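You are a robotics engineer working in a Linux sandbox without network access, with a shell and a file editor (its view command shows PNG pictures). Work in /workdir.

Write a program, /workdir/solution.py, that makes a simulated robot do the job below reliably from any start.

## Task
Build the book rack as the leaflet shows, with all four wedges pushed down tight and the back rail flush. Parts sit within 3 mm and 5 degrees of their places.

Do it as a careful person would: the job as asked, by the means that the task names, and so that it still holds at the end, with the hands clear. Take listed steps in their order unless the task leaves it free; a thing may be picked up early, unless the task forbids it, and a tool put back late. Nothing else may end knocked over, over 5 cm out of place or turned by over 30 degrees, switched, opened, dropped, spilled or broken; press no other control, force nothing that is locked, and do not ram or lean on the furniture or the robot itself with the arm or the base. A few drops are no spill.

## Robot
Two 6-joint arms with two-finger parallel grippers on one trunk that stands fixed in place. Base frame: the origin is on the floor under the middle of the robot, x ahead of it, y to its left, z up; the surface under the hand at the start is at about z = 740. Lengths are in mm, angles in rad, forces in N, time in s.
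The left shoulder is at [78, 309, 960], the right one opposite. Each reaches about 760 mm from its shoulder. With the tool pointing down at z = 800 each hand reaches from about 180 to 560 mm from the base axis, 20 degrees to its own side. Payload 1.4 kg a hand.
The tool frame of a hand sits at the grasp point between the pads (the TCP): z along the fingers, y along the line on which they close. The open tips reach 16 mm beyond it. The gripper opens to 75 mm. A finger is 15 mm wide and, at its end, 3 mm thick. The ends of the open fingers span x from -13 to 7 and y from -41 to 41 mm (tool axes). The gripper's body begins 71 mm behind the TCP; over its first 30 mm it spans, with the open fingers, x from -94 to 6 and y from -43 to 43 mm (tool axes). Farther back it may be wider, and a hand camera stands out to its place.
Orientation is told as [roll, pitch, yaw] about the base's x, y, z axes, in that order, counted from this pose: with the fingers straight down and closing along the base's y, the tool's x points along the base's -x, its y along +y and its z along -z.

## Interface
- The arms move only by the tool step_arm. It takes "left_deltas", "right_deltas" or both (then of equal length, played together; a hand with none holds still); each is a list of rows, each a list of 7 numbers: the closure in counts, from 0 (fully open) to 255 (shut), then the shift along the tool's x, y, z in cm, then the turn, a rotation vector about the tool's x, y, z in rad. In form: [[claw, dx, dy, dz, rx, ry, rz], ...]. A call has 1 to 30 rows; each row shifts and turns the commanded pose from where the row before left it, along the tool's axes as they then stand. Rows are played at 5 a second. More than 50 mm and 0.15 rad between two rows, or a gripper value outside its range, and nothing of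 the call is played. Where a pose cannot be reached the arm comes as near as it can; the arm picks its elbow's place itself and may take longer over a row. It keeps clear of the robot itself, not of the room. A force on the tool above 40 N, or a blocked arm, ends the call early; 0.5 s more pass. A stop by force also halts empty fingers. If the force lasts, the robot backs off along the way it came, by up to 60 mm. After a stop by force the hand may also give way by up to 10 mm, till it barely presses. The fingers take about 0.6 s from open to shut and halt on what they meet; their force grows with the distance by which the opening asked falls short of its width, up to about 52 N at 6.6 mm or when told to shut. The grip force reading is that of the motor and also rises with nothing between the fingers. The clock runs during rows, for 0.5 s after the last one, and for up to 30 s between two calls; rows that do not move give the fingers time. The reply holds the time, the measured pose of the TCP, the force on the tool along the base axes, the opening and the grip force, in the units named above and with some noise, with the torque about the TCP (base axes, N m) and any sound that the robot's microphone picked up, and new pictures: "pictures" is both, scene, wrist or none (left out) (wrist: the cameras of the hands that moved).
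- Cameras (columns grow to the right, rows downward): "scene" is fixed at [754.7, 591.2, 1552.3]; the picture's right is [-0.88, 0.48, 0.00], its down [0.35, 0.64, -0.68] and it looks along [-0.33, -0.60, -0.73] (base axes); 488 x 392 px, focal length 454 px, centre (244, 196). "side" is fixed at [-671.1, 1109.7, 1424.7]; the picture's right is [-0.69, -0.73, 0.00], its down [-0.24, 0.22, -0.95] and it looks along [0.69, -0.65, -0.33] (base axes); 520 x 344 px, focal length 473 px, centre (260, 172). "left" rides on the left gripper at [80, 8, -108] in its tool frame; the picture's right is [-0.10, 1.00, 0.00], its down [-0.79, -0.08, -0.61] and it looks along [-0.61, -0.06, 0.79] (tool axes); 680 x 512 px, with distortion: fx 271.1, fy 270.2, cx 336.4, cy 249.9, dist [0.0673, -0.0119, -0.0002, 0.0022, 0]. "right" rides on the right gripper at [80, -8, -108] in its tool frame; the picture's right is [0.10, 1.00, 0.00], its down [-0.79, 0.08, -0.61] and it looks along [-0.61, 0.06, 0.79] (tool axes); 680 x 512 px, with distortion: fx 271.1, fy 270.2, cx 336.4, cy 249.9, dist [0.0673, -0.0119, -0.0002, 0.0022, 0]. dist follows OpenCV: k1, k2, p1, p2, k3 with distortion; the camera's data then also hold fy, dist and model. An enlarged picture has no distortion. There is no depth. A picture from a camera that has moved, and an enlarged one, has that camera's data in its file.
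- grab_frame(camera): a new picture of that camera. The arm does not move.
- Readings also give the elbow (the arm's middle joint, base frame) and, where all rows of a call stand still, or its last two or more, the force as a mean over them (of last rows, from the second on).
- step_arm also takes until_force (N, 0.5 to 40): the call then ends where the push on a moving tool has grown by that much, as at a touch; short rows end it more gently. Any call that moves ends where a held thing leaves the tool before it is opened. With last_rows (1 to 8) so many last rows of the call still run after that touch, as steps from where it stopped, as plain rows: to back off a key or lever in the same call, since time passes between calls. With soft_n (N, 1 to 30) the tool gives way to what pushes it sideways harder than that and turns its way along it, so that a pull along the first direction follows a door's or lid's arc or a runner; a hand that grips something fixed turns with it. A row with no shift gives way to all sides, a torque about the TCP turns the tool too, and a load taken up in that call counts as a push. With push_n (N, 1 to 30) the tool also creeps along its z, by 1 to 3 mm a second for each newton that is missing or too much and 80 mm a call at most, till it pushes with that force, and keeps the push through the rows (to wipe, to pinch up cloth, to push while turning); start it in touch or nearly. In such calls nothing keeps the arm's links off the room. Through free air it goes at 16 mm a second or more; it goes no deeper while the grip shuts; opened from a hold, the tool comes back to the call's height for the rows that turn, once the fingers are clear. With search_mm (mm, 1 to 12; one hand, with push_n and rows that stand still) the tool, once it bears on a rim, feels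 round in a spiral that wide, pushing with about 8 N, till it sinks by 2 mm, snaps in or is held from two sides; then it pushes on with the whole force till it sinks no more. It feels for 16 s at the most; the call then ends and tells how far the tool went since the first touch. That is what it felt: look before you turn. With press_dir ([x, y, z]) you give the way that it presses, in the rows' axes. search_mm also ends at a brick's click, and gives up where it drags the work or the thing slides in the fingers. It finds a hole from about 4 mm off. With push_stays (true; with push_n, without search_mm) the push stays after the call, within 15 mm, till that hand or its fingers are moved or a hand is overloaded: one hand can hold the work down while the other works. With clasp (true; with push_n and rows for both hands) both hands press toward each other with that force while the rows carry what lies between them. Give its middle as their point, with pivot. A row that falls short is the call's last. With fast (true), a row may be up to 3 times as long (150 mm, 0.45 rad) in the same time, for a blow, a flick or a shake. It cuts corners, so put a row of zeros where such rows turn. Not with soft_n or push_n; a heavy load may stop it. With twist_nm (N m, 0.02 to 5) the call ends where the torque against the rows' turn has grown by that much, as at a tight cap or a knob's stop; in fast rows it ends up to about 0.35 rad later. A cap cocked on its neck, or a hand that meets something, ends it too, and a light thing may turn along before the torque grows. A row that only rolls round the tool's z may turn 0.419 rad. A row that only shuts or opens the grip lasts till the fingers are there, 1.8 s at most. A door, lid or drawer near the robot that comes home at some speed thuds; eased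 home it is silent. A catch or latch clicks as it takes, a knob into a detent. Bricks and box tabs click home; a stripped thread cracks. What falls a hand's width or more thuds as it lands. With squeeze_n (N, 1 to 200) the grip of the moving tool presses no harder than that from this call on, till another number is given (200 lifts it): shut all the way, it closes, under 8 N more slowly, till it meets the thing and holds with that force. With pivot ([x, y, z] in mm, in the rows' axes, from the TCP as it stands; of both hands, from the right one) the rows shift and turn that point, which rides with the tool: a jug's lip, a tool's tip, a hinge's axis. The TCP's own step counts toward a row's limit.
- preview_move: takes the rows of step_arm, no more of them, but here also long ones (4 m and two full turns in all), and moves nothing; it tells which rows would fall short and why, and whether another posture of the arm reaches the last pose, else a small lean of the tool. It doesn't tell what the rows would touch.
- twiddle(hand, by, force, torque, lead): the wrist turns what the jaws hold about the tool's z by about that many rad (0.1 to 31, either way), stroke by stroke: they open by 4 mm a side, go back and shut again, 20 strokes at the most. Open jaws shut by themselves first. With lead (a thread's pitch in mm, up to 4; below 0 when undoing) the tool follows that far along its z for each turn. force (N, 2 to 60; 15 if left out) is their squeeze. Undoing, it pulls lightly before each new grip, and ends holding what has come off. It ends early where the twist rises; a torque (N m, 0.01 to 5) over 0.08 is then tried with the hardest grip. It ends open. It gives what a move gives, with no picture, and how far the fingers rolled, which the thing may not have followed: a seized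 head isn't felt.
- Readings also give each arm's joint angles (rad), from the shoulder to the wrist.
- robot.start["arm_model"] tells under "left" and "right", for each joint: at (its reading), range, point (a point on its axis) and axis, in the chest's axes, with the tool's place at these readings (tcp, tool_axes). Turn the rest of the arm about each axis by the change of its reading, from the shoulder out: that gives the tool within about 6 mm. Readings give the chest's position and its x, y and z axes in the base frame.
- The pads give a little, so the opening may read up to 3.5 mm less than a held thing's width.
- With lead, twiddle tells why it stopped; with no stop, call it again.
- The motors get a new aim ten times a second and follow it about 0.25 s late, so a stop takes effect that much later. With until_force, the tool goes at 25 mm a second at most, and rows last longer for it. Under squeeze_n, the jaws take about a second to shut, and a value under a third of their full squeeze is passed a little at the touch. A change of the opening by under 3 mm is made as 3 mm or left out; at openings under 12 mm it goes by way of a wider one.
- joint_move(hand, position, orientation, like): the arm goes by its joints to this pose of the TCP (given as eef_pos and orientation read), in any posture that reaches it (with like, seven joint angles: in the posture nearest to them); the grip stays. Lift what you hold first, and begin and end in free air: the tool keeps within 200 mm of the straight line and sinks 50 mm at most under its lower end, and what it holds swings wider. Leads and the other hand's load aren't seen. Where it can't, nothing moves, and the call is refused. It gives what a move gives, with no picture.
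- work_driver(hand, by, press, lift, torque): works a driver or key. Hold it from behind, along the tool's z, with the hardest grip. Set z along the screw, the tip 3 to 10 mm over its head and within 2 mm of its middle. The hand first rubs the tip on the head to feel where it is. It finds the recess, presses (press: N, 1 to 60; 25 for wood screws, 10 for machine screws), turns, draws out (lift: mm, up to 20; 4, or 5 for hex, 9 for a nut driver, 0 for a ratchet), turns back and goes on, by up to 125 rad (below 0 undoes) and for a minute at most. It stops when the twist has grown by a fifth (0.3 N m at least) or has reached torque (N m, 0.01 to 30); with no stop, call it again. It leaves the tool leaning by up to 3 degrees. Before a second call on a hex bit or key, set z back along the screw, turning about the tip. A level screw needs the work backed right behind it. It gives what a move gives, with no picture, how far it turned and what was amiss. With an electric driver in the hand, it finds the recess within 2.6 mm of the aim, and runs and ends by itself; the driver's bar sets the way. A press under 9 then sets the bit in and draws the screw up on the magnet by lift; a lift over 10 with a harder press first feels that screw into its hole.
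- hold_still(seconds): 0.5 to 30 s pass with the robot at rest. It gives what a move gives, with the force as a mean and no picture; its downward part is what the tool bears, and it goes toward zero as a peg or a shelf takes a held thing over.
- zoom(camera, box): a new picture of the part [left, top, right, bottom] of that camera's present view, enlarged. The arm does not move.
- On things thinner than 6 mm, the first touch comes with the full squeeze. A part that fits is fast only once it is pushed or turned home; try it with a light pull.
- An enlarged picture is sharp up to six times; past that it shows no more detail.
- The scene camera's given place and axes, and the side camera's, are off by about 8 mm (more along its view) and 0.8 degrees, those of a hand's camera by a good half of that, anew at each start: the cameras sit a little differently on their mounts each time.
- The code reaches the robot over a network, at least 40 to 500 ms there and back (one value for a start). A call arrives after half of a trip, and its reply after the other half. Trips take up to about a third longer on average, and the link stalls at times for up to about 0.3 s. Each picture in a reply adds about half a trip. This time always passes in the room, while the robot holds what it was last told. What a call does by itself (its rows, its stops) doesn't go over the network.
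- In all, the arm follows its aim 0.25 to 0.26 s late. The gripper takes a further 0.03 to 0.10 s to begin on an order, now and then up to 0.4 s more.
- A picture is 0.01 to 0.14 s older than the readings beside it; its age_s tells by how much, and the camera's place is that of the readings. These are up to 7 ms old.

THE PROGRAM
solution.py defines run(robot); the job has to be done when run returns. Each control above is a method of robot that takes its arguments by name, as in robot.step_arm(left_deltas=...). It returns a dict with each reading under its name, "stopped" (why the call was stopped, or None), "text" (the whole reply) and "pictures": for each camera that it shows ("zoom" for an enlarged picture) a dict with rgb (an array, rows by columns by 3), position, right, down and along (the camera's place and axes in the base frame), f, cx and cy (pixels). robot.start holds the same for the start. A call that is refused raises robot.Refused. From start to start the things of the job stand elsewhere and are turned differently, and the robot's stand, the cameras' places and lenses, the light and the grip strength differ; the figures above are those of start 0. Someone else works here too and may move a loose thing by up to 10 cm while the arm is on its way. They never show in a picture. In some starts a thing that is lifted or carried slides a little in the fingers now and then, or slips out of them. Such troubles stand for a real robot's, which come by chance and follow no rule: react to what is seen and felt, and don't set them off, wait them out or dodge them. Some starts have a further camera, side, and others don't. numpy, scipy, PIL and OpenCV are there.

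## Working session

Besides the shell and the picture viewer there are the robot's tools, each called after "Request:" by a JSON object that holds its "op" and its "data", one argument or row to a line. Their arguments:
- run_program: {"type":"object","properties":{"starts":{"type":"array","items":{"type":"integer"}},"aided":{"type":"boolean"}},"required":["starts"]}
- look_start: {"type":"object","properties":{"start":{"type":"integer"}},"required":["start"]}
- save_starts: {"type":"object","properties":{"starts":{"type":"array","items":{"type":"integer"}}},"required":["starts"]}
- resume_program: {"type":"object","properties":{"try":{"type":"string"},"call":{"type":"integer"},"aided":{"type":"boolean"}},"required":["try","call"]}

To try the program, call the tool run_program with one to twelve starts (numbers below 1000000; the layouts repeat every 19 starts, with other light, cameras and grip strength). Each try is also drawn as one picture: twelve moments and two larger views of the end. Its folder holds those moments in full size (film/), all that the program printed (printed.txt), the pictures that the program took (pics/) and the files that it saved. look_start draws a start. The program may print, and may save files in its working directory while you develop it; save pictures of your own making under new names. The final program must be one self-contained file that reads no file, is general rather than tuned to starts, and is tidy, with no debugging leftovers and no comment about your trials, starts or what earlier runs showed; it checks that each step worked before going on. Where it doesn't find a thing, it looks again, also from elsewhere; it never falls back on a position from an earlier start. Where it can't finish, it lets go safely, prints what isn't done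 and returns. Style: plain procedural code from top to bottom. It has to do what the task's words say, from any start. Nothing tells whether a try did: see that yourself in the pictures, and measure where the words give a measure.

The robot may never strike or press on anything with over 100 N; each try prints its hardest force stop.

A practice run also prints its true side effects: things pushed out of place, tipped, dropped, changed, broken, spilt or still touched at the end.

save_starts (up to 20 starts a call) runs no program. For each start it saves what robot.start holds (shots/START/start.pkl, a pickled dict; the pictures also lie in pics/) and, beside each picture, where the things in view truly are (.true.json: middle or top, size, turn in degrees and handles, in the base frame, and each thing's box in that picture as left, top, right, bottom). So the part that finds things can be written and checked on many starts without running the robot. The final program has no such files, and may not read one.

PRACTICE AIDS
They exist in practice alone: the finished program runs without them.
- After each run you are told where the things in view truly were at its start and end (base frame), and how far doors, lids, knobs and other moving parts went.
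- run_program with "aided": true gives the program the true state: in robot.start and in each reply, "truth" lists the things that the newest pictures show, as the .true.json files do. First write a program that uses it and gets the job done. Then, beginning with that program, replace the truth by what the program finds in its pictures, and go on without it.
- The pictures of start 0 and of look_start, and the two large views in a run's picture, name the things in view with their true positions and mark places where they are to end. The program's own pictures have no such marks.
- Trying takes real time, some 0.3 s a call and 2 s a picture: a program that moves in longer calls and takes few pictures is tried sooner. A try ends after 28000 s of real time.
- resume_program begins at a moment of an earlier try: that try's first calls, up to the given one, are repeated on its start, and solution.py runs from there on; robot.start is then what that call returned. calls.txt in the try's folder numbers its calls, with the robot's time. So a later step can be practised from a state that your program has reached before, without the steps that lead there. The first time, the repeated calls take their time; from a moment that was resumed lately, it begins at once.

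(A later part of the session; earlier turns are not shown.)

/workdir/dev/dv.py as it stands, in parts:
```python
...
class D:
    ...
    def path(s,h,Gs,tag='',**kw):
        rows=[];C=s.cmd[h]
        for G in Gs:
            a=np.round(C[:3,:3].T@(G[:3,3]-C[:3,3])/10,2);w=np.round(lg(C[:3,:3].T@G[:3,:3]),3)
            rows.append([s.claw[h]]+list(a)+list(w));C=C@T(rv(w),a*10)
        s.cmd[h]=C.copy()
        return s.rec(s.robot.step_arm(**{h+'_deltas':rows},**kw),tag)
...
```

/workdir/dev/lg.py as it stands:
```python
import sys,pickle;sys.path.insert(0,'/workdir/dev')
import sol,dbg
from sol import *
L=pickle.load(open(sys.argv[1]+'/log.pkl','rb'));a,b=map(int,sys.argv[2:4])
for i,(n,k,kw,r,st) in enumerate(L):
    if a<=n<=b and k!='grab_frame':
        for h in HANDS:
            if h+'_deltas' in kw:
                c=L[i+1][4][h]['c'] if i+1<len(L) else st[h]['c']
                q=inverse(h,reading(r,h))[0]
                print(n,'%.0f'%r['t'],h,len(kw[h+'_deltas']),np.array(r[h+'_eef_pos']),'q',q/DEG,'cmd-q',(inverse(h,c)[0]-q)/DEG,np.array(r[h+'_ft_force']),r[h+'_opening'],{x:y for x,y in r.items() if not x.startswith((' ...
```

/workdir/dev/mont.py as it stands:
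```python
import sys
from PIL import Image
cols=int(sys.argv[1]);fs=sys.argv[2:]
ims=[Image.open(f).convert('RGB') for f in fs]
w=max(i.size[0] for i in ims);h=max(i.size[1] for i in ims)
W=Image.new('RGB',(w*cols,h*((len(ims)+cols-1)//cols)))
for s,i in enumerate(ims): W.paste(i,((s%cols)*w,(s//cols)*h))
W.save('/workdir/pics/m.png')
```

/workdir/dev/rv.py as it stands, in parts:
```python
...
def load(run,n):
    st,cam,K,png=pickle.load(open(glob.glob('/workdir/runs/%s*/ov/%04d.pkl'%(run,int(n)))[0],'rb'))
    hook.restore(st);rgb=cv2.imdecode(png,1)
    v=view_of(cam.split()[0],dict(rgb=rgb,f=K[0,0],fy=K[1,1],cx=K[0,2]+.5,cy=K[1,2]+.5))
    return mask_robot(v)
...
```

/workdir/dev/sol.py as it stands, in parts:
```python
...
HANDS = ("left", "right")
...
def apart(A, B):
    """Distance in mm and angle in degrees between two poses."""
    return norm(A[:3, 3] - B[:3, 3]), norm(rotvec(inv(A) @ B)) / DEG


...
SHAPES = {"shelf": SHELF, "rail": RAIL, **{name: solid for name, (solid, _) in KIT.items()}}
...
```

Request:
{"op": "run_program", "data": {
  "starts": [121,122,123,124,125,126,127,128,129]
}}

```text
start 121: the program ran to its end; ended at 1115 s after 440 calls; force stops 0; side effects: none; picture: runs/032_start121/film.png
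truly, at the start (base frame, mm): maple shelf middle [532.0, 233.0, 759.0], turned 109.0 degrees; walnut end board middle [515.0, 455.0, 806.0], turned -90.0 degrees; walnut end board middle [515.0, -115.0, 806.0], turned -90.0 degrees; cherry wedge middle [340.0, 460.0, 782.0], turned -90.0 degrees; cherry wedge middle [340.0, 410.0, 782.0], turned -90.0 degrees; cherry wedge middle [340.0, 360.0, 782.0], turned -90.0 degrees; cherry wedge middle [340.0, 310.0, 782.0], turned -90.0 degrees; cherry divider middle [515.0, -185.0, 793.0], turned -90.0 degrees; notched back rail middle [339.0, -31.0, 754.0], turned 110.0 degrees; cherry cap middle [370.0, 690.0, 749.0], turned -90.0 degrees; cherry cap middle [425.0, 690.0, 749.0], turned -90.0 degrees; cherry cap middle [480.0, 690.0, 749.0], turned -90.0 degrees
truly, at the end (base frame, mm): maple shelf middle [353.0, 57.0, 759.0], turned 90.0 degrees; walnut end board middle [352.0, 175.0, 800.0], turned -90.0 degrees; walnut end board middle [353.0, -60.0, 800.0], turned -90.0 degrees; cherry wedge middle [385.0, -75.0, 783.0], turned -90.0 degrees; cherry wedge middle [321.0, -75.0, 784.0], turned -90.0 degrees; cherry wedge middle [384.0, 190.0, 783.0], turned 90.0 degrees; cherry wedge middle [320.0, 190.0, 784.0], turned -90.0 degrees; cherry divider middle [353.0, 58.0, 814.0], turned -89.0 degrees; notched back rail middle [401.0, 58.0, 846.0], turned 90.0 degrees; cherry cap middle [370.0, 690.0, 749.0], turned -90.0 degrees; cherry cap middle [425.0, 690.0, 749.0], turned -90.0 degrees; notched strip middle [370.0, 800.0, 748.0], turned -90.0 degrees
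The book rack is built.
calls 440 pics 107 t 1115.3 real 1635

start 122: the program ran to its end; ended at 992 s after 445 calls; force stops 0; side effects: none; picture: runs/032_start122/film.png
truly, at the start (base frame, mm): maple shelf middle [538.0, -49.0, 759.0], turned -88.0 degrees; walnut end board middle [565.0, 255.0, 806.0], turned -90.0 degrees; walnut end board middle [565.0, -315.0, 806.0], turned -90.0 degrees; cherry wedge middle [390.0, 260.0, 782.0], turned -90.0 degrees; cherry wedge middle [390.0, 210.0, 782.0], turned -90.0 degrees; cherry wedge middle [390.0, 160.0, 782.0], turned -90.0 degrees; cherry wedge middle [390.0, 110.0, 782.0], turned -90.0 degrees; cherry divider middle [565.0, -385.0, 793.0], turned -90.0 degrees; notched back rail middle [353.0, -102.0, 754.0], turned -114.0 degrees; cherry cap middle [420.0, 490.0, 749.0], turned -90.0 degrees; cherry cap middle [475.0, 490.0, 749.0], turned -90.0 degrees; notched strip middle [420.0, 600.0, 748.0], turned -90.0 degrees; notched strip middle [475.0, 600.0, 748.0], turned -90.0 degrees; cherry cap middle [530.0, 490.0, 749.0], turned -90.0 degrees; grooved post middle [420.0, 730.0, 826.0], turned -180.0 degrees; notched strip middle [530.0, 600.0, 748.0], turned -90.0 degrees
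truly, at the end (base frame, mm): maple shelf middle [404.0, -124.0, 759.0], turned -90.0 degrees; walnut end board middle [403.0, -7.0, 800.0], turned -90.0 degrees; walnut end board middle [405.0, -242.0, 800.0], turned -90.0 degrees; cherry wedge middle [436.0, -256.0, 784.0], turned 90.0 degrees; cherry wedge middle [372.0, -257.0, 784.0], turned -90.0 degrees; cherry wedge middle [435.0, 8.0, 784.0], turned -90.0 degrees; cherry wedge middle [372.0, 8.0, 783.0], turned -90.0 degrees; cherry divider middle [404.0, -124.0, 814.0], turned -90.0 degrees; notched back rail middle [452.0, -124.0, 846.0], turned -90.0 degrees; grooved post middle [420.0, 730.0, 826.0], turned -180.0 degrees; notched strip middle [420.0, 600.0, 748.0], turned -90.0 degrees; cherry cap middle [420.0, 490.0, 749.0], turned -90.0 degrees; notched strip middle [475.0, 600.0, 748.0], turned -90.0 degrees; grooved post middle [485.0, 730.0, 826.0], turned 90.0 degrees; cherry cap middle [475.0, 490.0, 749.0], turned -90.0 degrees
The book rack is built.
calls 445 pics 108 t 991.5 real 1471

start 123: the program ran to its end; ended at 1128 s after 457 calls; force stops 0; side effects: none; picture: runs/032_start123/film.png
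truly, at the start (base frame, mm): maple shelf middle [565.0, 182.0, 759.0], turned 134.0 degrees; walnut end board middle [565.0, 355.0, 806.0], turned -90.0 degrees; walnut end board middle [565.0, -215.0, 806.0], turned -90.0 degrees; cherry wedge middle [390.0, 360.0, 782.0], turned -90.0 degrees; cherry wedge middle [390.0, 310.0, 782.0], turned -90.0 degrees; cherry wedge middle [390.0, 260.0, 782.0], turned -90.0 degrees; cherry wedge middle [390.0, 210.0, 782.0], turned -90.0 degrees; cherry divider middle [565.0, -285.0, 793.0], turned -90.0 degrees; notched back rail middle [404.0, -173.0, 754.0], turned 78.0 degrees; cherry cap middle [420.0, 590.0, 749.0], turned -90.0 degrees; cherry cap middle [475.0, 590.0, 749.0], turned -90.0 degrees; notched strip middle [420.0, 700.0, 748.0], turned -90.0 degrees; cherry cap middle [530.0, 590.0, 749.0], turned -90.0 degrees; notched strip middle [475.0, 700.0, 748.0], turned -90.0 degrees; grooved post middle [420.0, 830.0, 826.0], turned 180.0 degrees; cherry cap middle [585.0, 590.0, 749.0], turned -90.0 degrees
truly, at the end (base frame, mm): maple shelf middle [403.0, 4.0, 759.0], turned 88.0 degrees; walnut end board middle [407.0, 122.0, 800.0], turned -92.0 degrees; walnut end board middle [399.0, -113.0, 800.0], turned -92.0 degrees; cherry wedge middle [430.0, -129.0, 784.0], turned -92.0 degrees; cherry wedge middle [366.0, -127.0, 784.0], turned 88.0 degrees; cherry wedge middle [440.0, 135.0, 783.0], turned -92.0 degrees; cherry wedge middle [376.0, 138.0, 784.0], turned -92.0 degrees; cherry divider middle [403.0, 4.0, 814.0], turned -92.0 degrees; notched back rail middle [451.0, 3.0, 846.0], turned 88.0 degrees; cherry cap middle [420.0, 590.0, 749.0], turned -90.0 degrees; notched strip middle [420.0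, 700.0, 748.0], turned -90.0 degrees; grooved post middle [420.0, 830.0, 826.0], turned 180.0 degrees; cherry cap middle [475.0, 590.0, 749.0], turned -90.0 degrees
The book rack is built.
calls 457 pics 110 t 1127.6 real 1556

start 124: the program ran to its end; ended at 1035 s after 462 calls; force stops 0; side effects: none; picture: runs/032_start124/film.png
truly, at the start (base frame, mm): maple shelf middle [563.0, -43.0, 759.0], turned -55.0 degrees; walnut end board middle [565.0, 305.0, 806.0], turned -90.0 degrees; walnut end board middle [565.0, -265.0, 806.0], turned -90.0 degrees; cherry wedge middle [390.0, 310.0, 782.0], turned -90.0 degrees; cherry wedge middle [390.0, 260.0, 782.0], turned -90.0 degrees; cherry wedge middle [390.0, 210.0, 782.0], turned -90.0 degrees; cherry wedge middle [390.0, 160.0, 782.0], turned -90.0 degrees; cherry divider middle [565.0, -335.0, 793.0], turned -90.0 degrees; notched back rail middle [357.0, -125.0, 754.0], turned -102.0 degrees
truly, at the end (base frame, mm): maple shelf middle [402.0, -66.0, 759.0], turned -89.0 degrees; walnut end board middle [400.0, 52.0, 800.0], turned -89.0 degrees; walnut end board middle [403.0, -183.0, 800.0], turned -89.0 degrees; cherry wedge middle [435.0, -198.0, 783.0], turned -89.0 degrees; cherry wedge middle [371.0, -198.0, 783.0], turned 91.0 degrees; cherry wedge middle [432.0, 67.0, 783.0], turned -89.0 degrees; cherry wedge middle [368.0, 66.0, 784.0], turned -89.0 degrees; cherry divider middle [402.0, -66.0, 814.0], turned -89.0 degrees; notched back rail middle [450.0, -65.0, 846.0], turned -89.0 degrees; cherry cap middle [420.0, 540.0, 749.0], turned -90.0 degrees; notched strip middle [420.0, 650.0, 748.0], turned -90.0 degrees; grooved post middle [420.0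, 780.0, 826.0], turned -180.0 degrees; cherry cap middle [475.0, 540.0, 749.0], turned -90.0 degrees
The book rack is built.
calls 462 pics 113 t 1034.7 real 1454

start 125: the program ran to its end; ended at 1131 s after 487 calls; force stops 0; side effects: none; picture: runs/032_start125/film.png
truly, at the start (base frame, mm): maple shelf middle [508.0, 89.0, 759.0], turned -101.0 degrees; walnut end board middle [515.0, 355.0, 806.0], turned -90.0 degrees; walnut end board middle [515.0, -215.0, 806.0], turned -90.0 degrees; cherry wedge middle [340.0, 360.0, 782.0], turned -90.0 degrees; cherry wedge middle [340.0, 310.0, 782.0], turned -90.0 degrees; cherry wedge middle [340.0, 260.0, 782.0], turned -90.0 degrees; cherry wedge middle [340.0, 210.0, 782.0], turned -90.0 degrees; cherry divider middle [515.0, -285.0, 793.0], turned -90.0 degrees; notched back rail middle [364.0, 12.0, 754.0], turned 86.0 degrees; cherry cap middle [370.0, 590.0, 749.0], turned -90.0 degrees; cherry cap middle [425.0, 590.0, 749.0], turned -90.0 degrees; cherry cap middle [480.0, 590.0, 749.0], turned -90.0 degrees
truly, at the end (base frame, mm): maple shelf middle [350.0, 30.0, 759.0], turned -90.0 degrees; walnut end board middle [349.0, 147.0, 800.0], turned -90.0 degrees; walnut end board middle [351.0, -88.0, 800.0], turned -90.0 degrees; cherry wedge middle [383.0, -102.0, 784.0], turned 90.0 degrees; cherry wedge middle [318.0, -103.0, 783.0], turned 90.0 degrees; cherry wedge middle [382.0, 162.0, 783.0], turned -90.0 degrees; cherry wedge middle [317.0, 162.0, 784.0], turned -90.0 degrees; cherry divider middle [350.0, 30.0, 814.0], turned -90.0 degrees; notched back rail middle [398.0, 30.0, 846.0], turned 90.0 degrees; cherry cap middle [370.0, 590.0, 749.0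], turned -90.0 degrees; notched strip middle [370.0, 700.0, 748.0], turned -90.0 degrees; cherry cap middle [425.0, 590.0, 749.0], turned -90.0 degrees; grooved post middle [370.0, 830.0, 826.0], turned -180.0 degrees; notched strip middle [425.0, 700.0, 748.0], turned -90.0 degrees; cherry cap middle [480.0, 590.0, 749.0], turned -90.0 degrees
Trouble: the right hand was stopped: row 12 (row 12: the arm would meet the other arm; short by 3.0 mm and 0.017 rad)
The book rack is built.
calls 487 pics 122 t 1130.7 real 1539

start 126: the program ran to its end; ended at 1110 s after 474 calls; force stops 0; side effects: none; picture: runs/032_start126/film.png
truly, at the start (base frame, mm): maple shelf middle [598.0, 53.0, 759.0], turned -113.0 degrees; walnut end board middle [565.0, 305.0, 806.0], turned -90.0 degrees; walnut end board middle [565.0, -265.0, 806.0], turned -90.0 degrees; cherry wedge middle [390.0, 310.0, 782.0], turned -90.0 degrees; cherry wedge middle [390.0, 260.0, 782.0], turned -90.0 degrees; cherry wedge middle [390.0, 210.0, 782.0], turned -90.0 degrees; cherry wedge middle [390.0, 160.0, 782.0], turned -90.0 degrees; cherry divider middle [565.0, -335.0, 793.0], turned -90.0 degrees; notched back rail middle [446.0, -80.0, 754.0], turned -89.0 degrees
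truly, at the end (base frame, mm): maple shelf middle [402.0, -94.0, 759.0], turned -90.0 degrees; walnut end board middle [403.0, 23.0, 800.0], turned -90.0 degrees; walnut end board middle [402.0, -212.0, 800.0], turned -90.0 degrees; cherry wedge middle [434.0, -227.0, 783.0], turned -90.0 degrees; cherry wedge middle [370.0, -227.0, 783.0], turned 90.0 degrees; cherry wedge middle [435.0, 38.0, 783.0], turned -90.0 degrees; cherry wedge middle [371.0, 38.0, 783.0], turned -90.0 degrees; cherry divider middle [403.0, -94.0, 814.0], turned -90.0 degrees; notched back rail middle [451.0, -94.0, 846.0], turned -90.0 degrees; cherry cap middle [420.0, 540.0, 749.0], turned -90.0 degrees; notched strip middle [420.0, 650.0, 748.0], turned -90.0 degrees; grooved post middle [420.0, 780.0, 826.0], turned -180.0 degrees; cherry cap middle [475.0, 540.0, 749.0], turned -90.0 degrees; notched strip middle [475.0, 650.0, 748.0], turned -90.0 degrees
The book rack is built.
calls 474 pics 119 t 1109.6 real 1622

start 127: the program ran to its end; ended at 966 s after 426 calls; force stops 0; side effects: none; picture: runs/032_start127/film.png
truly, at the start (base frame, mm): maple shelf middle [497.0, 34.0, 759.0], turned -88.0 degrees; walnut end board middle [515.0, 305.0, 806.0], turned -90.0 degrees; walnut end board middle [515.0, -265.0, 806.0], turned -90.0 degrees; cherry wedge middle [340.0, 310.0, 782.0], turned -90.0 degrees; cherry wedge middle [340.0, 260.0, 782.0], turned -90.0 degrees; cherry wedge middle [340.0, 210.0, 782.0], turned -90.0 degrees; cherry wedge middle [340.0, 160.0, 782.0], turned -90.0 degrees; cherry divider middle [515.0, -335.0, 793.0], turned -90.0 degrees; notched back rail middle [348.0, -238.0, 754.0], turned 113.0 degrees;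 cherry cap middle [370.0, 540.0, 749.0], turned -90.0 degrees; cherry cap middle [425.0, 540.0, 749.0], turned -90.0 degrees; notched strip middle [370.0, 650.0, 748.0], turned -90.0 degrees; cherry cap middle [480.0, 540.0, 749.0], turned -90.0 degrees; notched strip middle [425.0, 650.0, 748.0], turned -90.0 degrees; cherry cap middle [535.0, 540.0, 749.0], turned -90.0 degrees; notched strip middle [480.0, 650.0, 748.0], turned -90.0 degrees
truly, at the end (base frame, mm): maple shelf middle [351.0, -70.0, 759.0], turned -92.0 degrees; walnut end board middle [354.0, 47.0, 800.0], turned -92.0 degrees; walnut end board middle [348.0, -188.0, 800.0], turned -92.0 degrees; cherry wedge middle [379.0, -203.0, 783.0], turned 88.0 degrees; cherry wedge middle [315.0, -201.0, 783.0], turned -92.0 degrees; cherry wedge middle [387.0, 61.0, 783.0], turned -92.0 degrees; cherry wedge middle [323.0, 63.0, 783.0], turned -92.0 degrees; cherry divider middle [351.0, -70.0, 814.0], turned -92.0 degrees; notched back rail middle [399.0, -72.0, 846.0], turned -92.0 degrees; cherry cap middle [370.0, 540.0, 749.0], turned -90.0 degrees; notched strip middle [370.0, 650.0, 748.0], turned -90.0 degrees; grooved post middle [370.0, 780.0, 826.0], turned 180.0 degrees; cherry cap middle [425.0, 540.0, 749.0], turned -90.0 degrees; notched strip middle [425.0, 650.0, 748.0], turned -90.0 degrees; grooved post middle [435.0, 780.0, 826.0], turned 90.0 degrees; cherry cap middle [480.0, 540.0, 749.0], turned -90.0 degrees
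Trouble: the right board is not where it was
The book rack is built.
calls 426 pics 105 t 966.3 real 1394

start 128: the program ran to its end; ended at 1127 s after 521 calls; force stops 0; side effects: none; picture: runs/032_start128/film.png
truly, at the start (base frame, mm): maple shelf middle [568.0, -21.0, 759.0], turned -71.0 degrees; walnut end board middle [565.0, 305.0, 806.0], turned -90.0 degrees; walnut end board middle [565.0, -265.0, 806.0], turned -90.0 degrees; cherry wedge middle [390.0, 310.0, 782.0], turned -90.0 degrees; cherry wedge middle [390.0, 260.0, 782.0], turned -90.0 degrees; cherry wedge middle [390.0, 210.0, 782.0], turned -90.0 degrees; cherry wedge middle [390.0, 160.0, 782.0], turned -90.0 degrees; cherry divider middle [565.0, -335.0, 793.0], turned -90.0 degrees; notched back rail middle [384.0, -147.0, 754.0], turned 79.0 degrees
truly, at the end (base frame, mm): maple shelf middle [400.0, -52.0, 759.0], turned -89.0 degrees; walnut end board middle [398.0, 66.0, 800.0], turned -89.0 degrees; walnut end board middle [403.0, -169.0, 800.0], turned -89.0 degrees; cherry wedge middle [435.0, -184.0, 784.0], turned 91.0 degrees; cherry wedge middle [371.0, -185.0, 784.0], turned -89.0 degrees; cherry wedge middle [430.0, 81.0, 784.0], turned -89.0 degrees; cherry wedge middle [366.0, 80.0, 784.0], turned -89.0 degrees; cherry divider middle [401.0, -52.0, 814.0], turned -89.0 degrees; notched back rail middle [449.0, -51.0, 846.0], turned 91.0 degrees; cherry cap middle [420.0, 540.0, 749.0], turned -90.0 degrees; notched strip middle [420.0, 650.0, 748.0], turned -90.0 degrees; grooved post middle [420.0, 780.0, 826.0], turned -180.0 degrees; cherry cap middle [475.0, 540.0, 749.0], turned -90.0 degrees
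The book rack is built.
calls 521 pics 142 t 1127.4 real 1624

start 129: the program ran to its end; ended at 991 s after 450 calls; force stops 0; side effects: none; picture: runs/032_start129/film.png
truly, at the start (base frame, mm): maple shelf middle [465.0, 176.0, 759.0], turned 87.0 degrees; walnut end board middle [515.0, 355.0, 806.0], turned -90.0 degrees; walnut end board middle [515.0, -215.0, 806.0], turned -90.0 degrees; cherry wedge middle [340.0, 360.0, 782.0], turned -90.0 degrees; cherry wedge middle [340.0, 310.0, 782.0], turned -90.0 degrees; cherry wedge middle [340.0, 260.0, 782.0], turned -90.0 degrees; cherry wedge middle [340.0, 210.0, 782.0], turned -90.0 degrees; cherry divider middle [515.0, -285.0, 793.0], turned -90.0 degrees; notched back rail middle [333.0, -169.0, 754.0], turned 107.0 degrees; book rack leaflet middle [696.0, 104.0, 873.0], turned -83.0 degrees; cherry cap middle [370.0, 590.0, 749.0], turned -90.0 degrees
truly, at the end (base frame, mm): maple shelf middle [352.0, -11.0, 759.0], turned 90.0 degrees; walnut end board middle [352.0, 106.0, 800.0], turned -90.0 degrees; walnut end board middle [351.0, -129.0, 800.0], turned -90.0 degrees; cherry wedge middle [382.0, -144.0, 783.0], turned -90.0 degrees; cherry wedge middle [318.0, -143.0, 783.0], turned 90.0 degrees; cherry wedge middle [385.0, 121.0, 784.0], turned -90.0 degrees; cherry wedge middle [321.0, 121.0, 784.0], turned -90.0 degrees; cherry divider middle [352.0, -11.0, 814.0], turned -90.0 degrees; notched back rail middle [400.0, -11.0, 846.0], turned 90.0 degrees; cherry cap middle [370.0, 590.0, 749.0], turned -90.0 degrees; notched strip middle [370.0, 700.0, 748.0], turned -90.0 degrees; grooved post middle [370.0, 830.0, 826.0], turned -180.0 degrees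; cherry cap middle [425.0, 590.0, 749.0], turned -90.0 degrees; notched strip middle [425.0, 700.0, 748.0], turned -90.0 degrees; grooved post middle [435.0, 830.0, 826.0], turned 90.0 degrees
The book rack is built.
calls 450 pics 116 t 991.3 real 1447
```

```bash
cd /workdir/runs; for d in 032_*; do echo "== $d"; grep -v ' see \| settle ' $d/dev.txt | awk '/CHECKPOINT/{printf "%s:h%d/i%d/g%d/t%d/p%d ", $5$6$7$8, h,i,g,t,p; h=i=g=t=p=0} / hover /{h++} / in \[/{i++} / gate /{g++} / home /{t++} / pressed /{p++} END{print ""}' | sed 's/real[0-9]*//g; s/the//g'; grep ' notches \| gate \| rail \[\| home ' $d/dev.txt | grep -v ' see ' | sed 's/np.float64//g' | cut -c1-130; done
```

```text
== 032_start121
kit:h0/i0/g0/t0/p0 railaway:h0/i0/g0/t0/p0 shelfinplace:h0/i0/g0/t0/p0 leftendboard:h1/i1/g0/t2/p0 rightendboard:h1/i1/g0/t1/p0 rightbackwedge:h1/i1/g0/t0/p1 rightfrontwedge:h1/i1/g0/t0/p1 leftbackwedge:h1/i1/g0/t0/p1 leftfrontwedge:h1/i1/g0/t0/p1 divider:h1/i1/g0/t0/p0 backrail:h1/i1/g1/t0/p0 
84 220 home [  0.63 143.88  -0.28   2.46  -0.64   0.46]
89 230 home [  1.   116.76  -0.3   -1.13  -0.44   0.01]
127 324 home [  -0.02 -117.96    0.62   -0.23    0.04   -0.28]
373 956 notches before 115.23 115.67
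397 1004 notches after 117.5 117.76 [(4.4), (4.4), (4.9), (4.3)]
423 1072 gate [-2.02  0.01 -3.33 -0.42  0.55  0.03] -1.87
438 1101 rail [48.65 -0.01 92.55  0.12 -1.42  0.23] 0.99
== 032_start122
kit:h0/i0/g0/t0/p0 railaway:h0/i0/g0/t0/p0 shelfinplace:h0/i0/g0/t0/p0 leftendboard:h1/i1/g0/t1/p0 rightendboard:h2/i2/g0/t2/p0 rightbackwedge:h1/i1/g0/t0/p1 rightfrontwedge:h1/i1/g0/t0/p1 leftbackwedge:h1/i1/g0/t0/p1 leftfrontwedge:h2/i1/g0/t0/p1 divider:h1/i1/g0/t0/p0 backrail:h1/i1/g1/t0/p0 
90 202 home [ -0.05 117.62   0.16  -0.37  -0.08   0.12]
139 311 home [   0.36 -133.31   -0.08   -2.45   -0.27   -0.54]
144 318 home [   0.68 -118.09   -0.2    -0.42   -0.06   -0.19]
375 841 notches before 115.31 115.53
399 884 notches after 117.34 117.71 [(4.2), (4.0), (4.5), (4.6)]
427 951 gate [-1.21  0.26 -0.55  0.11  0.24 -0.19] -0.12
442 976 rail [48.88 -0.07 92.56  0.15 -1.56  0.18] 1.08
== 032_start123
kit:h0/i0/g0/t0/p0 railaway:h0/i0/g0/t0/p0 shelfinplace:h0/i0/g0/t0/p0 leftendboard:h1/i1/g0/t2/p0 rightendboard:h1/i1/g0/t2/p0 rightbackwedge:h1/i1/g0/t0/p1 rightfrontwedge:h1/i1/g0/t0/p1 leftbackwedge:h1/i1/g0/t0/p1 leftfrontwedge:h2/i1/g0/t0/p1 divider:h1/i1/g0/t0/p0 backrail:h1/i1/g1/t0/p0 
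85 214 home [  0.02 124.69   0.05   2.21  -0.52   0.15]
90 221 home [  0.96 117.46   0.12  -0.63  -0.32  -0.28]
126 309 home [   0.64 -150.71    1.2    -3.71   -0.21   -0.44]
131 318 home [   0.   -117.74    0.91    0.79   -0.02    0.14]
389 967 notches before 115.33 115.41
413 1015 notches after 117.51 117.38 [(4.1), (4.0), (4.3), (3.9)]
440 1085 gate [-2.09  0.32 -5.84 -0.41  0.75 -0.33] -4.18
455 1113 rail [48.9   0.45 92.71  0.12 -1.35  0.2 ] 1.14
== 032_start124
kit:h0/i0/g0/t0/p0 railaway:h0/i0/g0/t0/p0 shelfinplace:h0/i0/g0/t0/p0 leftendboard:h1/i1/g0/t1/p0 rightendboard:h1/i1/g0/t2/p0 rightbackwedge:h2/i1/g0/t0/p1 rightfrontwedge:h1/i1/g0/t0/p1 leftbackwedge:h2/i1/g0/t0/p1 leftfrontwedge:h1/i1/g0/t0/p1 divider:h1/i1/g0/t0/p0 backrail:h2/i1/g1/t0/p0 
92 215 home [  0.78 117.92  -0.27   0.72  -0.54   0.07]
129 298 home [   0.85 -131.15    0.21   -2.55   -0.2    -0.52]
134 304 home [   0.44 -117.91    0.15   -0.58   -0.34   -0.06]
387 878 notches before 115.31 115.6
411 921 notches after 117.41 117.64 [(4.1), (4.2), (3.0), (4.2)]
444 995 gate [ 0.88  0.21 -4.79 -0.09  0.36  0.31] -4.74
459 1020 rail [48.56  0.61 92.82  0.12 -1.2   0.2 ] 1.23
== 032_start125
kit:h0/i0/g0/t0/p0 railaway:h0/i0/g0/t0/p0 shelfinplace:h0/i0/g0/t0/p0 leftendboard:h1/i1/g0/t1/p0 :h1/i1/g0/t2/p0 rightendboard:h0/i0/g0/t1/p0 rightbackwedge:h1/i1/g0/t0/p1 rightfrontwedge:h2/i1/g0/t0/p1 leftbackwedge:h2/i1/g0/t0/p1 leftfrontwedge:h2/i1/g0/t0/p1 divider:h2/i1/g0/t0/p0 backrail:h2/i1/g1/t0/p0 
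87 214 home [  0.68 118.06   0.33   0.2   -0.16   0.46]
124 297 home [  -1.5  -151.95    2.11   -4.03    2.63   -0.21]
129 306 home [  -0.16 -150.41    2.     -3.48    0.18   -0.1 ]
161 386 home [   0.53 -118.35    0.58   -1.04    0.48   -0.04]
416 973 notches before 115.55 115.5
440 1019 notches after 117.69 117.49 [(4.9), (4.7), (3.8), (4.3)]
471 1094 gate [ 0.52 -0.31  0.16 -0.74 -0.35 -0.02] 1.92
485 1117 rail [48.68 -0.25 92.37  0.19 -1.04  0.33] 0.93
== 032_start126
kit:h0/i0/g0/t0/p0 railaway:h0/i0/g0/t0/p0 shelfinplace:h0/i0/g0/t0/p0 leftendboard:h1/i1/g0/t2/p0 rightendboard:h1/i1/g0/t2/p0 rightbackwedge:h2/i1/g0/t0/p1 rightfrontwedge:h2/i1/g0/t0/p1 leftbackwedge:h1/i1/g0/t0/p1 leftfrontwedge:h1/i1/g0/t0/p1 divider:h2/i1/g0/t0/p0 backrail:h3/i1/g1/t0/p0 
87 218 home [  0.47 143.56   0.19   2.45  -0.41  -0.02]
92 226 home [  0.58 117.73   0.96   0.08  -0.93   0.07]
129 312 home [   0.62 -124.99    0.26   -1.85   -0.19   -0.94]
134 318 home [   0.67 -117.57    0.21    0.06   -0.11   -0.06]
397 943 notches before 115.64 115.45
421 988 notches after 117.29 117.68 [(4.1), (4.2), (3.7), (4.2)]
456 1068 gate [-0.91  0.74 -4.32  0.58 -0.12 -0.11] -2.74
471 1094 rail [48.67  0.61 92.73  0.14 -1.3   0.21] 1.2
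== 032_start127
kit:h0/i0/g0/t0/p0 railaway:h0/i0/g0/t0/p0 shelfinplace:h0/i0/g0/t0/p0 leftendboard:h1/i1/g0/t1/p0 :h0/i0/g0/t0/p0 rightendboard:h1/i1/g0/t1/p0 rightbackwedge:h2/i1/g0/t0/p1 rightfrontwedge:h1/i1/g0/t0/p1 leftbackwedge:h1/i1/g0/t0/p1 leftfrontwedge:h1/i1/g0/t0/p1 divider:h1/i1/g0/t0/p0 backrail:h1/i1/g1/t0/p0 
82 198 home [  0.52 117.94   0.21   0.43  -0.27   0.07]
133 316 home [   1.29 -118.16    0.04   -0.51   -0.16   -0.28]
356 816 notches before 115.38 115.5
380 860 notches after 117.57 117.51 [(4.5), (4.5), (4.9), (4.4)]
408 926 gate [-2.41 -0.02 -2.02  0.21  0.51  0.18] -0.93
423 951 rail [48.84 -0.03 92.32  0.11 -0.96  0.2 ] 0.7
== 032_start128
kit:h0/i0/g0/t0/p0 railaway:h0/i0/g0/t0/p0 shelfinplace:h0/i0/g0/t0/p0 leftendboard:h2/i2/g0/t2/p0 rightendboard:h1/i1/g0/t2/p0 rightbackwedge:h1/i1/g0/t0/p2 rightfrontwedge:h3/i1/g0/t0/p1 leftbackwedge:h1/i1/g0/t0/p1 leftfrontwedge:h1/i1/g0/t0/p1 divider:h1/i1/g0/t0/p0 backrail:h9/i1/g3/t0/p0 
99 228 home [  0.74 125.86   0.41   2.07  -0.36   0.39]
104 234 home [  0.71 117.57   0.32   0.02  -0.27   0.13]
140 315 home [   0.49 -144.      0.21   -2.71   -0.3    -0.41]
145 322 home [   0.62 -117.62   -0.02    0.2    -0.15   -0.1 ]
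410 914 notches before 115.31 115.43
434 958 notches after 117.57 117.64 [(4.4), (4.2), (3.1), (3.2)]
467 1030 gate [1.19 1.84 3.74 1.49 0.19 0.11] 7.09
485 1059 gate [ 1.13  1.61  2.91  1.03 -0.35  0.29] 5.31
503 1088 gate [ 1.39  0.2  -4.59  0.02  0.71 -0.07] -4.67
518 1113 rail [48.43  0.49 92.95  0.18 -1.45  0.25] 1.52
== 032_start129
kit:h0/i0/g0/t0/p0 railaway:h0/i0/g0/t0/p0 shelfinplace:h0/i0/g0/t0/p0 leftendboard:h2/i2/g0/t2/p0 rightendboard:h1/i1/g0/t2/p0 rightbackwedge:h1/i1/g0/t0/p1 rightfrontwedge:h1/i1/g0/t0/p1 leftbackwedge:h2/i1/g0/t0/p1 leftfrontwedge:h1/i1/g0/t0/p1 divider:h1/i1/g0/t0/p0 backrail:h1/i1/g1/t0/p0 
95 219 home [  0.6  134.41   0.31   1.37  -0.61   0.1 ]
100 226 home [  0.73 118.36   0.32   0.66  -0.47   0.44]
136 304 home [   0.02 -144.8     0.61   -2.78   -0.26   -0.64]
141 312 home [   0.28 -117.83    0.45    0.05   -0.28   -0.13]
384 852 notches before 115.32 115.43
408 895 notches after 117.45 117.7 [(4.4), (4.6), (5.3), (5.1)]
433 953 gate [-1.13 -0.88 -4.87 -0.51 -0.39 -0.05] -3.29
448 978 rail [48.58  0.12 92.58  0.15 -1.02  0.22] 1.05
```

```bash
cd /workdir; awk '$1>=112 && $1<=166' runs/032_start125/dev.txt | grep -v ' settle ' | cut -c1-220; python3 dev/mont.py 2 runs/032_start125/ov/0123.jpg runs/032_start125/ov/0124.jpg runs/032_start125/ov/0128.jpg runs/032_start125/ov/0129.jpg; python3 dev/lg.py runs/032_start125 114 132 | cut -c1-220
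```

```text
114 281 see left camera shelf:266/3/0.98/1 rightB:226/3/0.87/3 rail:28/0/1.00/0 stands:98/0/0.97/2 divider:101/0/0.87/4
115 281 see right camera shelf:432/2/0.94/3 rightB:152/0/0.84/0 rightB:152/8/0.84/0 stands:73/0/1.00/2 divider:85/0/0.97/2 rail:23/0/1.00/1
115 281 hover [   0.88 -169.56    4.78   -0.04    0.04   -0.26]
118 288 see left camera shelf:225/11/0.98/0 rightB:183/4/0.94/1 rail:49/1/0.97/1 stands:91/1/0.92/1 divider:93/0/0.92/4
119 288 see right camera shelf:394/3/0.91/5 rightB:151/0/0.82/1 rightB:151/8/0.91/2 stands:82/0/0.96/4 divider:84/0/0.95/0 rail:19/0/1.00/0
119 288 in [   0.83 -153.71    0.57   -1.86   -0.16   -0.71]
123 297 see left camera shelf:169/11/0.63/1 shelf:169/16/0.63/1 shelf:169/45/0.96/3 MOVED:0/0/0.00/0 rightB:196/4/0.94/3 rail:60/1/1.00/8 stands:83/1/1.00/0 divider:96/0/0.90/4
124 297 see right camera shelf:385/2/0.93/4 rightB:147/0/0.83/1 rightB:147/8/0.94/2 MOVED:0/0/0.00/0 stands:102/0/0.98/10 divider:85/0/0.94/2
124 297 home [  -1.5  -151.95    2.11   -4.03    2.63   -0.21]
128 306 see left camera shelf:170/11/0.95/39 rightB:186/4/0.94/3 rail:59/1/1.00/0 stands:90/1/1.00/0 divider:92/0/0.88/4
129 306 see right camera shelf:388/2/0.88/24 rightB:148/0/0.83/0 rightB:148/8/0.95/1 MOVED:0/0/0.00/0 stands:122/0/1.00/4 divider:72/0/0.93/2 leftB:10/0/1.00/1
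129 306 home [  -0.16 -150.41    2.     -3.48    0.18   -0.1 ]
131 313 SHORT ['row 12 (row 12: the arm would meet the other arm; short by 3.0 mm and 0.017 rad)']
132 314 TROUBLE the right hand was stopped: row 12 (row 12: the arm would meet the other arm; short by 3.0 mm and 0.017 rad)
132 314 CHECKPOINT trouble real 385
143 344 see left camera shelf:244/3/0.70/61 shelf:244/6/0.74/11 MOVED:0/0/0.00/0 shelf:244/22/0.74/2 leftB:87/1/0.83/14 rightB:67/4/0.93/7 rail:32/2/0.95/3 stands:29/0/0.99/1 divider:34/0/0.72/0
147 358 see right camera shelf:134/2/0.92/1 stands:124/0/0.98/3 rightB:122/1/0.96/9 leftB:70/0/0.84/5 rail:94/0/0.99/5 divider:41/0/1.00/1 w2:11/0/0.66/1 w3:16/0/0.88/1 w4:13/0/0.72/0
148 362 grip right board 0.0 right 0
151 368 see right camera shelf:299/6/0.89/1 rightB:120/0/0.99/9 rail:148/0/1.00/10 stands:124/0/0.99/2 divider:72/0/0.90/2 leftB:23/0/0.91/0
153 373 see right camera shelf:302/4/0.92/1 rightB:141/0/0.97/8 stands:116/0/0.98/2 rail:137/0/0.97/3 divider:73/0/0.93/0 leftB:10/0/1.00/0
154 376 grasp error [ 0.23  0.39 -0.1   0.05  0.37 -0.32]
155 378 closed 14.4 [ 0.27  0.58 -0.22  0.05  0.35 -0.22]
160 386 see left camera stands:168/15/0.98/1 w4:80/1/0.96/0
161 386 see right camera shelf:301/13/0.99/0 rightB:124/4/0.94/1 stands:128/2/1.00/1 divider:95/0/0.96/1 rail:74/0/0.88/2
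161 386 home [   0.53 -118.35    0.58   -1.04    0.48   -0.04]
165 392 see left camera stands:172/5/0.97/1 w4:80/1/0.94/0
166 392 see right camera shelf:351/15/0.98/1 rightB:170/7/0.95/1 stands:129/2/0.99/1 divider:105/0/0.95/2
166 392 left [   0.58 -118.33    0.02   -0.      0.08   -0.01]
116 287 right 15 [ 345.4 -154.8  825.8] q [ 29.42   7.13 137.18   8.56 101.9   28.55] cmd-q [ 0.89  1.52 -1.11 -0.39 -1.08  1.82] [-6.3 -6.4  3.5] 14.4 {}
117 288 right 1 [ 346.2 -155.7  826.7] q [ 29.37   7.03 137.07   8.75 102.21  28.58] cmd-q [ 0.1  -0.07 -0.37 -0.49 -0.07  0.05] [0.2 0.7 0.9] 14.4 {}
120 292 right 8 [ 345.9 -155.3  826.5] q [ 29.45   7.08 137.04   8.79 102.22  28.68] cmd-q [ 0.05  0.27  0.01  0.08 -0.27 -0.01] [ 0.9 -0.2  1.3] 14.4 {}
121 296 right 15 [ 344.  -127.7  825. ] q [ 34.84  10.49 132.98  11.22 105.24  32.65] cmd-q [ 0.78  1.3  -1.21 -2.   -3.77  2.82] [-4.8 -8.6  3.8] 14.4 {}
122 297 right 1 [ 344.2 -129.2  826.2] q [ 34.77  10.34 132.77  11.82 105.6   32.76] cmd-q [ 0.13 -0.01 -0.29 -0.83 -0.02 -0.02] [ 0.  -0.4 -0.3] 14.4 {}
125 302 right 8 [ 343.8 -129.1  825.7] q [ 34.83  10.37 132.88  11.7  105.63  32.81] cmd-q [ 0.06  0.34 -0.06 -0.2  -0.41 -0.04] [ 1.3 -1.8  1.5] 14.4 {}
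126 305 right 13 [ 340.1 -107.5  825.3] q [ 38.73  11.09 132.84   9.54 107.37  35.78] cmd-q [ 1.41  1.65  0.44 -5.58 -3.11  3.7 ] [-0.6 -6.5  7.9] 14.4 {}
127 306 right 1 [ 340.7 -109.4  826.1] q [ 38.58  10.98 132.72   9.97 107.71  35.81] cmd-q [ 0.21 -0.08 -0.36 -0.72  0.01  0.07] [-2.1 -2.2  1.9] 14.4 {}
130 310 right 8 [ 340.  -108.8  826.1] q [ 38.7   10.98 132.67  10.11 107.64  35.84] cmd-q [ 0.11  0.34  0.04 -0.28 -0.28  0.07] [ 0.9 -0.8  1.7] 14.4 {}
131 313 right 12 [340.4 -93.4 825.3] q [ 40.83  12.78 130.7   10.28 108.34  37.3 ] cmd-q [ 2.03  2.22 -2.27 -5.59 -6.08  4.68] [ -4.9 -14.3   7.5] 14.4 {}
```

View /workdir/pics/m.png

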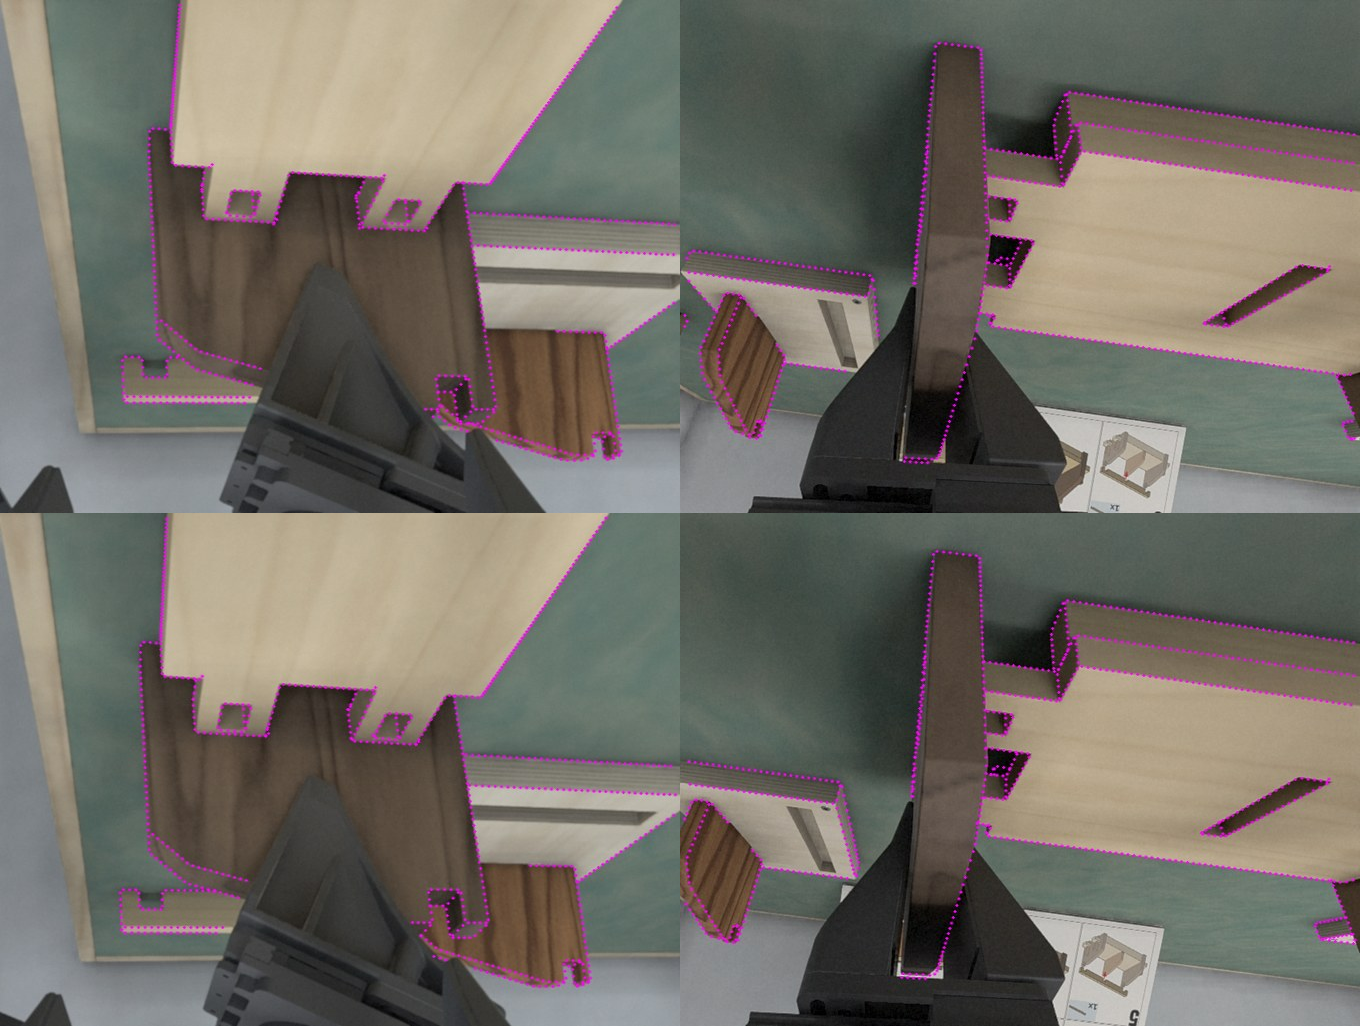

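```bash
cd /workdir; grep -B5 -A14 TROUBLE runs/032_start127/dev.txt | grep -v ' settle ' | cut -c1-220; cat > /tmp/s.py <<'E'
import sys,glob,pickle
sys.path.insert(0,'/workdir/dev')
import numpy as np
np.set_printoptions(precision=1,suppress=True,linewidth=200)
import sol
from sol import *
for run in sorted(glob.glob('runs/028_*')+glob.glob('runs/032_*')):
    last={};out=[]
    for f in sorted(glob.glob(run+'/ov/*.pkl')):
        th=pickle.load(open(f,'rb'))[0][0]
        now={n:inv(t['pose']) for n,t in th.items() if t['parent'] in HANDS and n in SHAPES}
        for n in now:
            if n in last:
                d,a=apart(now[n],last[n])
                if d>2.5 or a>3: out.append('%s %s %.1fmm %.1fdeg'%(f[-8:-4],n,d,a))
        last=now
    print(run[5:],out[:12])
E
python3 /tmp/s.py
```

```text
87 204 see right camera shelf:150/4/0.98/0 leftB:219/1/0.84/5 leftB:219/2/0.88/5 stands:51/0/1.00/3 w1:23/0/1.00/0 w2:31/0/0.98/0 w3:21/0/0.96/0 w4:19/0/1.00/0
87 204 left [  0.16 117.91   0.17  -0.06  -0.24   0.01]
90 222 CHECKPOINT fit the left end board real 289
90 222 grip right board 0.0 right 0
93 228 see right camera rightB:113/5/0.15/23 rightB:113/10/0.55/13 rightB:113/36/0.41/38 divider:117/5/0.97/1 rail:112/2/1.00/3 stands:49/0/0.89/4
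93 228 TROUBLE the right board is not where it was
93 228 CHECKPOINT trouble real 296
100 242 see right camera shelf:290/3/0.85/2 stands:129/0/0.92/8 rightB:88/0/0.17/0 leftB:70/0/0.86/2 w1:19/0/0.93/0 w2:19/0/0.98/0 w3:17/0/0.71/1 w4:15/0/0.72/0
103 249 see right camera shelf:77/4/0.79/0 shelf:77/8/0.79/0 rail:141/1/0.99/1 stands:116/0/0.95/3 rightB:66/0/0.04/0 rightB:66/4/0.60/25 rightB:66/17/0.87/22 MOVED:0/0/0.00/0 divider:78/0/0.91/3
104 253 grip right board 0.0 right 0
107 259 see right camera rightB:115/5/0.51/3 rightB:115/10/0.78/12 MOVED:0/0/0.00/0 divider:119/2/0.96/76 rail:126/2/0.05/2 rail:126/5/1.00/5 MOVED:0/0/0.00/0 stands:47/1/0.33/6
110 266 see right camera rightB:129/5/0.42/10 rightB:129/12/0.60/20 rightB:129/44/0.68/13 MOVED:0/0/0.00/0 divider:137/4/0.97/13 rail:153/1/0.10/1 rail:153/5/0.98/3 MOVED:0/0/0.00/0 stands:55/0/1.00/3
111 270 grasp error [ 0.16  0.01 -0.62  0.09  0.01  0.07]
112 271 closed 14.7 [ 0.38 14.12 -2.44 -3.21  0.03 -1.65]
119 291 see left camera shelf:261/9/0.84/5 shelf:261/14/0.84/1 rightB:269/9/0.35/27 rightB:269/13/0.28/19 rightB:269/35/0.85/10 MOVED:0/0/0.00/0 rail:19/1/1.00/3 stands:106/0/0.98/5 divider:126/0/0.92/8
120 291 see right camera shelf:482/8/0.88/6 rightB:133/2/0.85/26 rightB:133/5/0.97/9 MOVED:0/0/0.00/0 stands:70/0/1.00/2 divider:64/0/0.99/2 rail:20/0/1.00/2
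028_start100 ['0076 left board 2.9mm 1.5deg', '0078 left board 2.8mm 1.1deg']
028_start102 ['0127 right board 18.4mm 1.3deg']
028_start104 ['0095 left board 2.6mm 0.7deg', '0099 left board 2.9mm 1.9deg', '0104 left board 2.7mm 0.4deg', '0110 left board 2.6mm 0.5deg', '0111 left board 2.6mm 0.5deg', '0115 left board 2.5mm 0.6deg', '0180 right board 20.2mm 1.6deg', '0419 divider 5.7mm 2.1deg', '0422 divider 2.5mm 1.1deg', '0457 rail 14.1mm 1.4deg']
028_start112 ['0085 left board 4.2mm 2.7deg', '0408 rail 0.8mm 3.6deg']
028_start113 ['0148 right board 4.9mm 1.0deg', '0244 wedge 3 2.8mm 0.7deg', '0265 wedge 3 4.0mm 0.9deg', '0369 divider 24.7mm 4.9deg', '0372 divider 3.0mm 3.5deg']
028_start115 ['0422 rail 1.5mm 3.4deg', '0428 rail 2.5mm 1.2deg', '0435 rail 2.0mm 3.9deg', '0482 rail 2.5mm 3.2deg', '0483 rail 3.0mm 0.8deg', '0494 rail 2.8mm 2.2deg', '0507 rail 2.8mm 2.6deg', '0508 rail 2.2mm 3.7deg', '0522 rail 2.0mm 4.0deg', '0535 rail 0.6mm 3.2deg', '0543 rail 0.7mm 4.9deg', '0555 rail 1.0mm 4.0deg']
028_start116 ['0130 left board 6.7mm 1.6deg', '0133 left board 2.7mm 0.9deg', '0444 rail 0.6mm 3.7deg', '0456 rail 1.0mm 6.2deg', '0463 rail 0.4mm 4.5deg']
028_start117 ['0077 left board 2.7mm 1.3deg', '0086 left board 2.9mm 1.7deg', '0089 left board 2.6mm 1.5deg', '0419 rail 0.8mm 4.2deg', '0423 rail 2.7mm 2.8deg', '0429 rail 2.9mm 1.5deg']
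028_start120 ['0414 rail 0.4mm 3.8deg']
032_start121 ['0083 left board 2.5mm 1.2deg', '0235 wedge 3 0.8mm 3.1deg']
032_start122 ['0129 right board 1.8mm 4.1deg']
032_start123 ['0090 left board 3.4mm 1.1deg']
032_start124 ['0182 wedge 4 0.7mm 3.0deg', '0357 divider 1.7mm 3.0deg']
032_start125 ['0128 right board 2.1mm 3.0deg', '0244 wedge 3 3.0mm 0.4deg', '0458 rail 7.6mm 1.6deg', '0462 rail 7.3mm 1.7deg']
032_start126 ['0073 left board 4.5mm 1.1deg', '0359 divider 29.6mm 4.8deg', '0363 divider 4.5mm 1.1deg', '0461 rail 4.5mm 0.8deg', '0462 rail 3.0mm 1.2deg']
032_start127 ['0120 right board 22.0mm 1.8deg', '0123 right board 2.7mm 1.8deg', '0327 divider 4.7mm 1.6deg']
032_start128 ['0081 left board 5.0mm 1.1deg', '0130 right board 2.5mm 1.3deg', '0454 rail 1.6mm 8.2deg']
032_start129 []
```

```bash
cd /workdir; R=runs/032_start127/ov; python3 dev/mont.py 2 $R/0093.jpg $R/0103.jpg $R/0107.jpg $R/0110.jpg; grep -n 'right board' runs/032_start127/dev.txt | head
```

```text
62:90 222 grip right board 0.0 right 0
64:93 228 TROUBLE the right board is not where it was
68:104 253 grip right board 0.0 right 0
```

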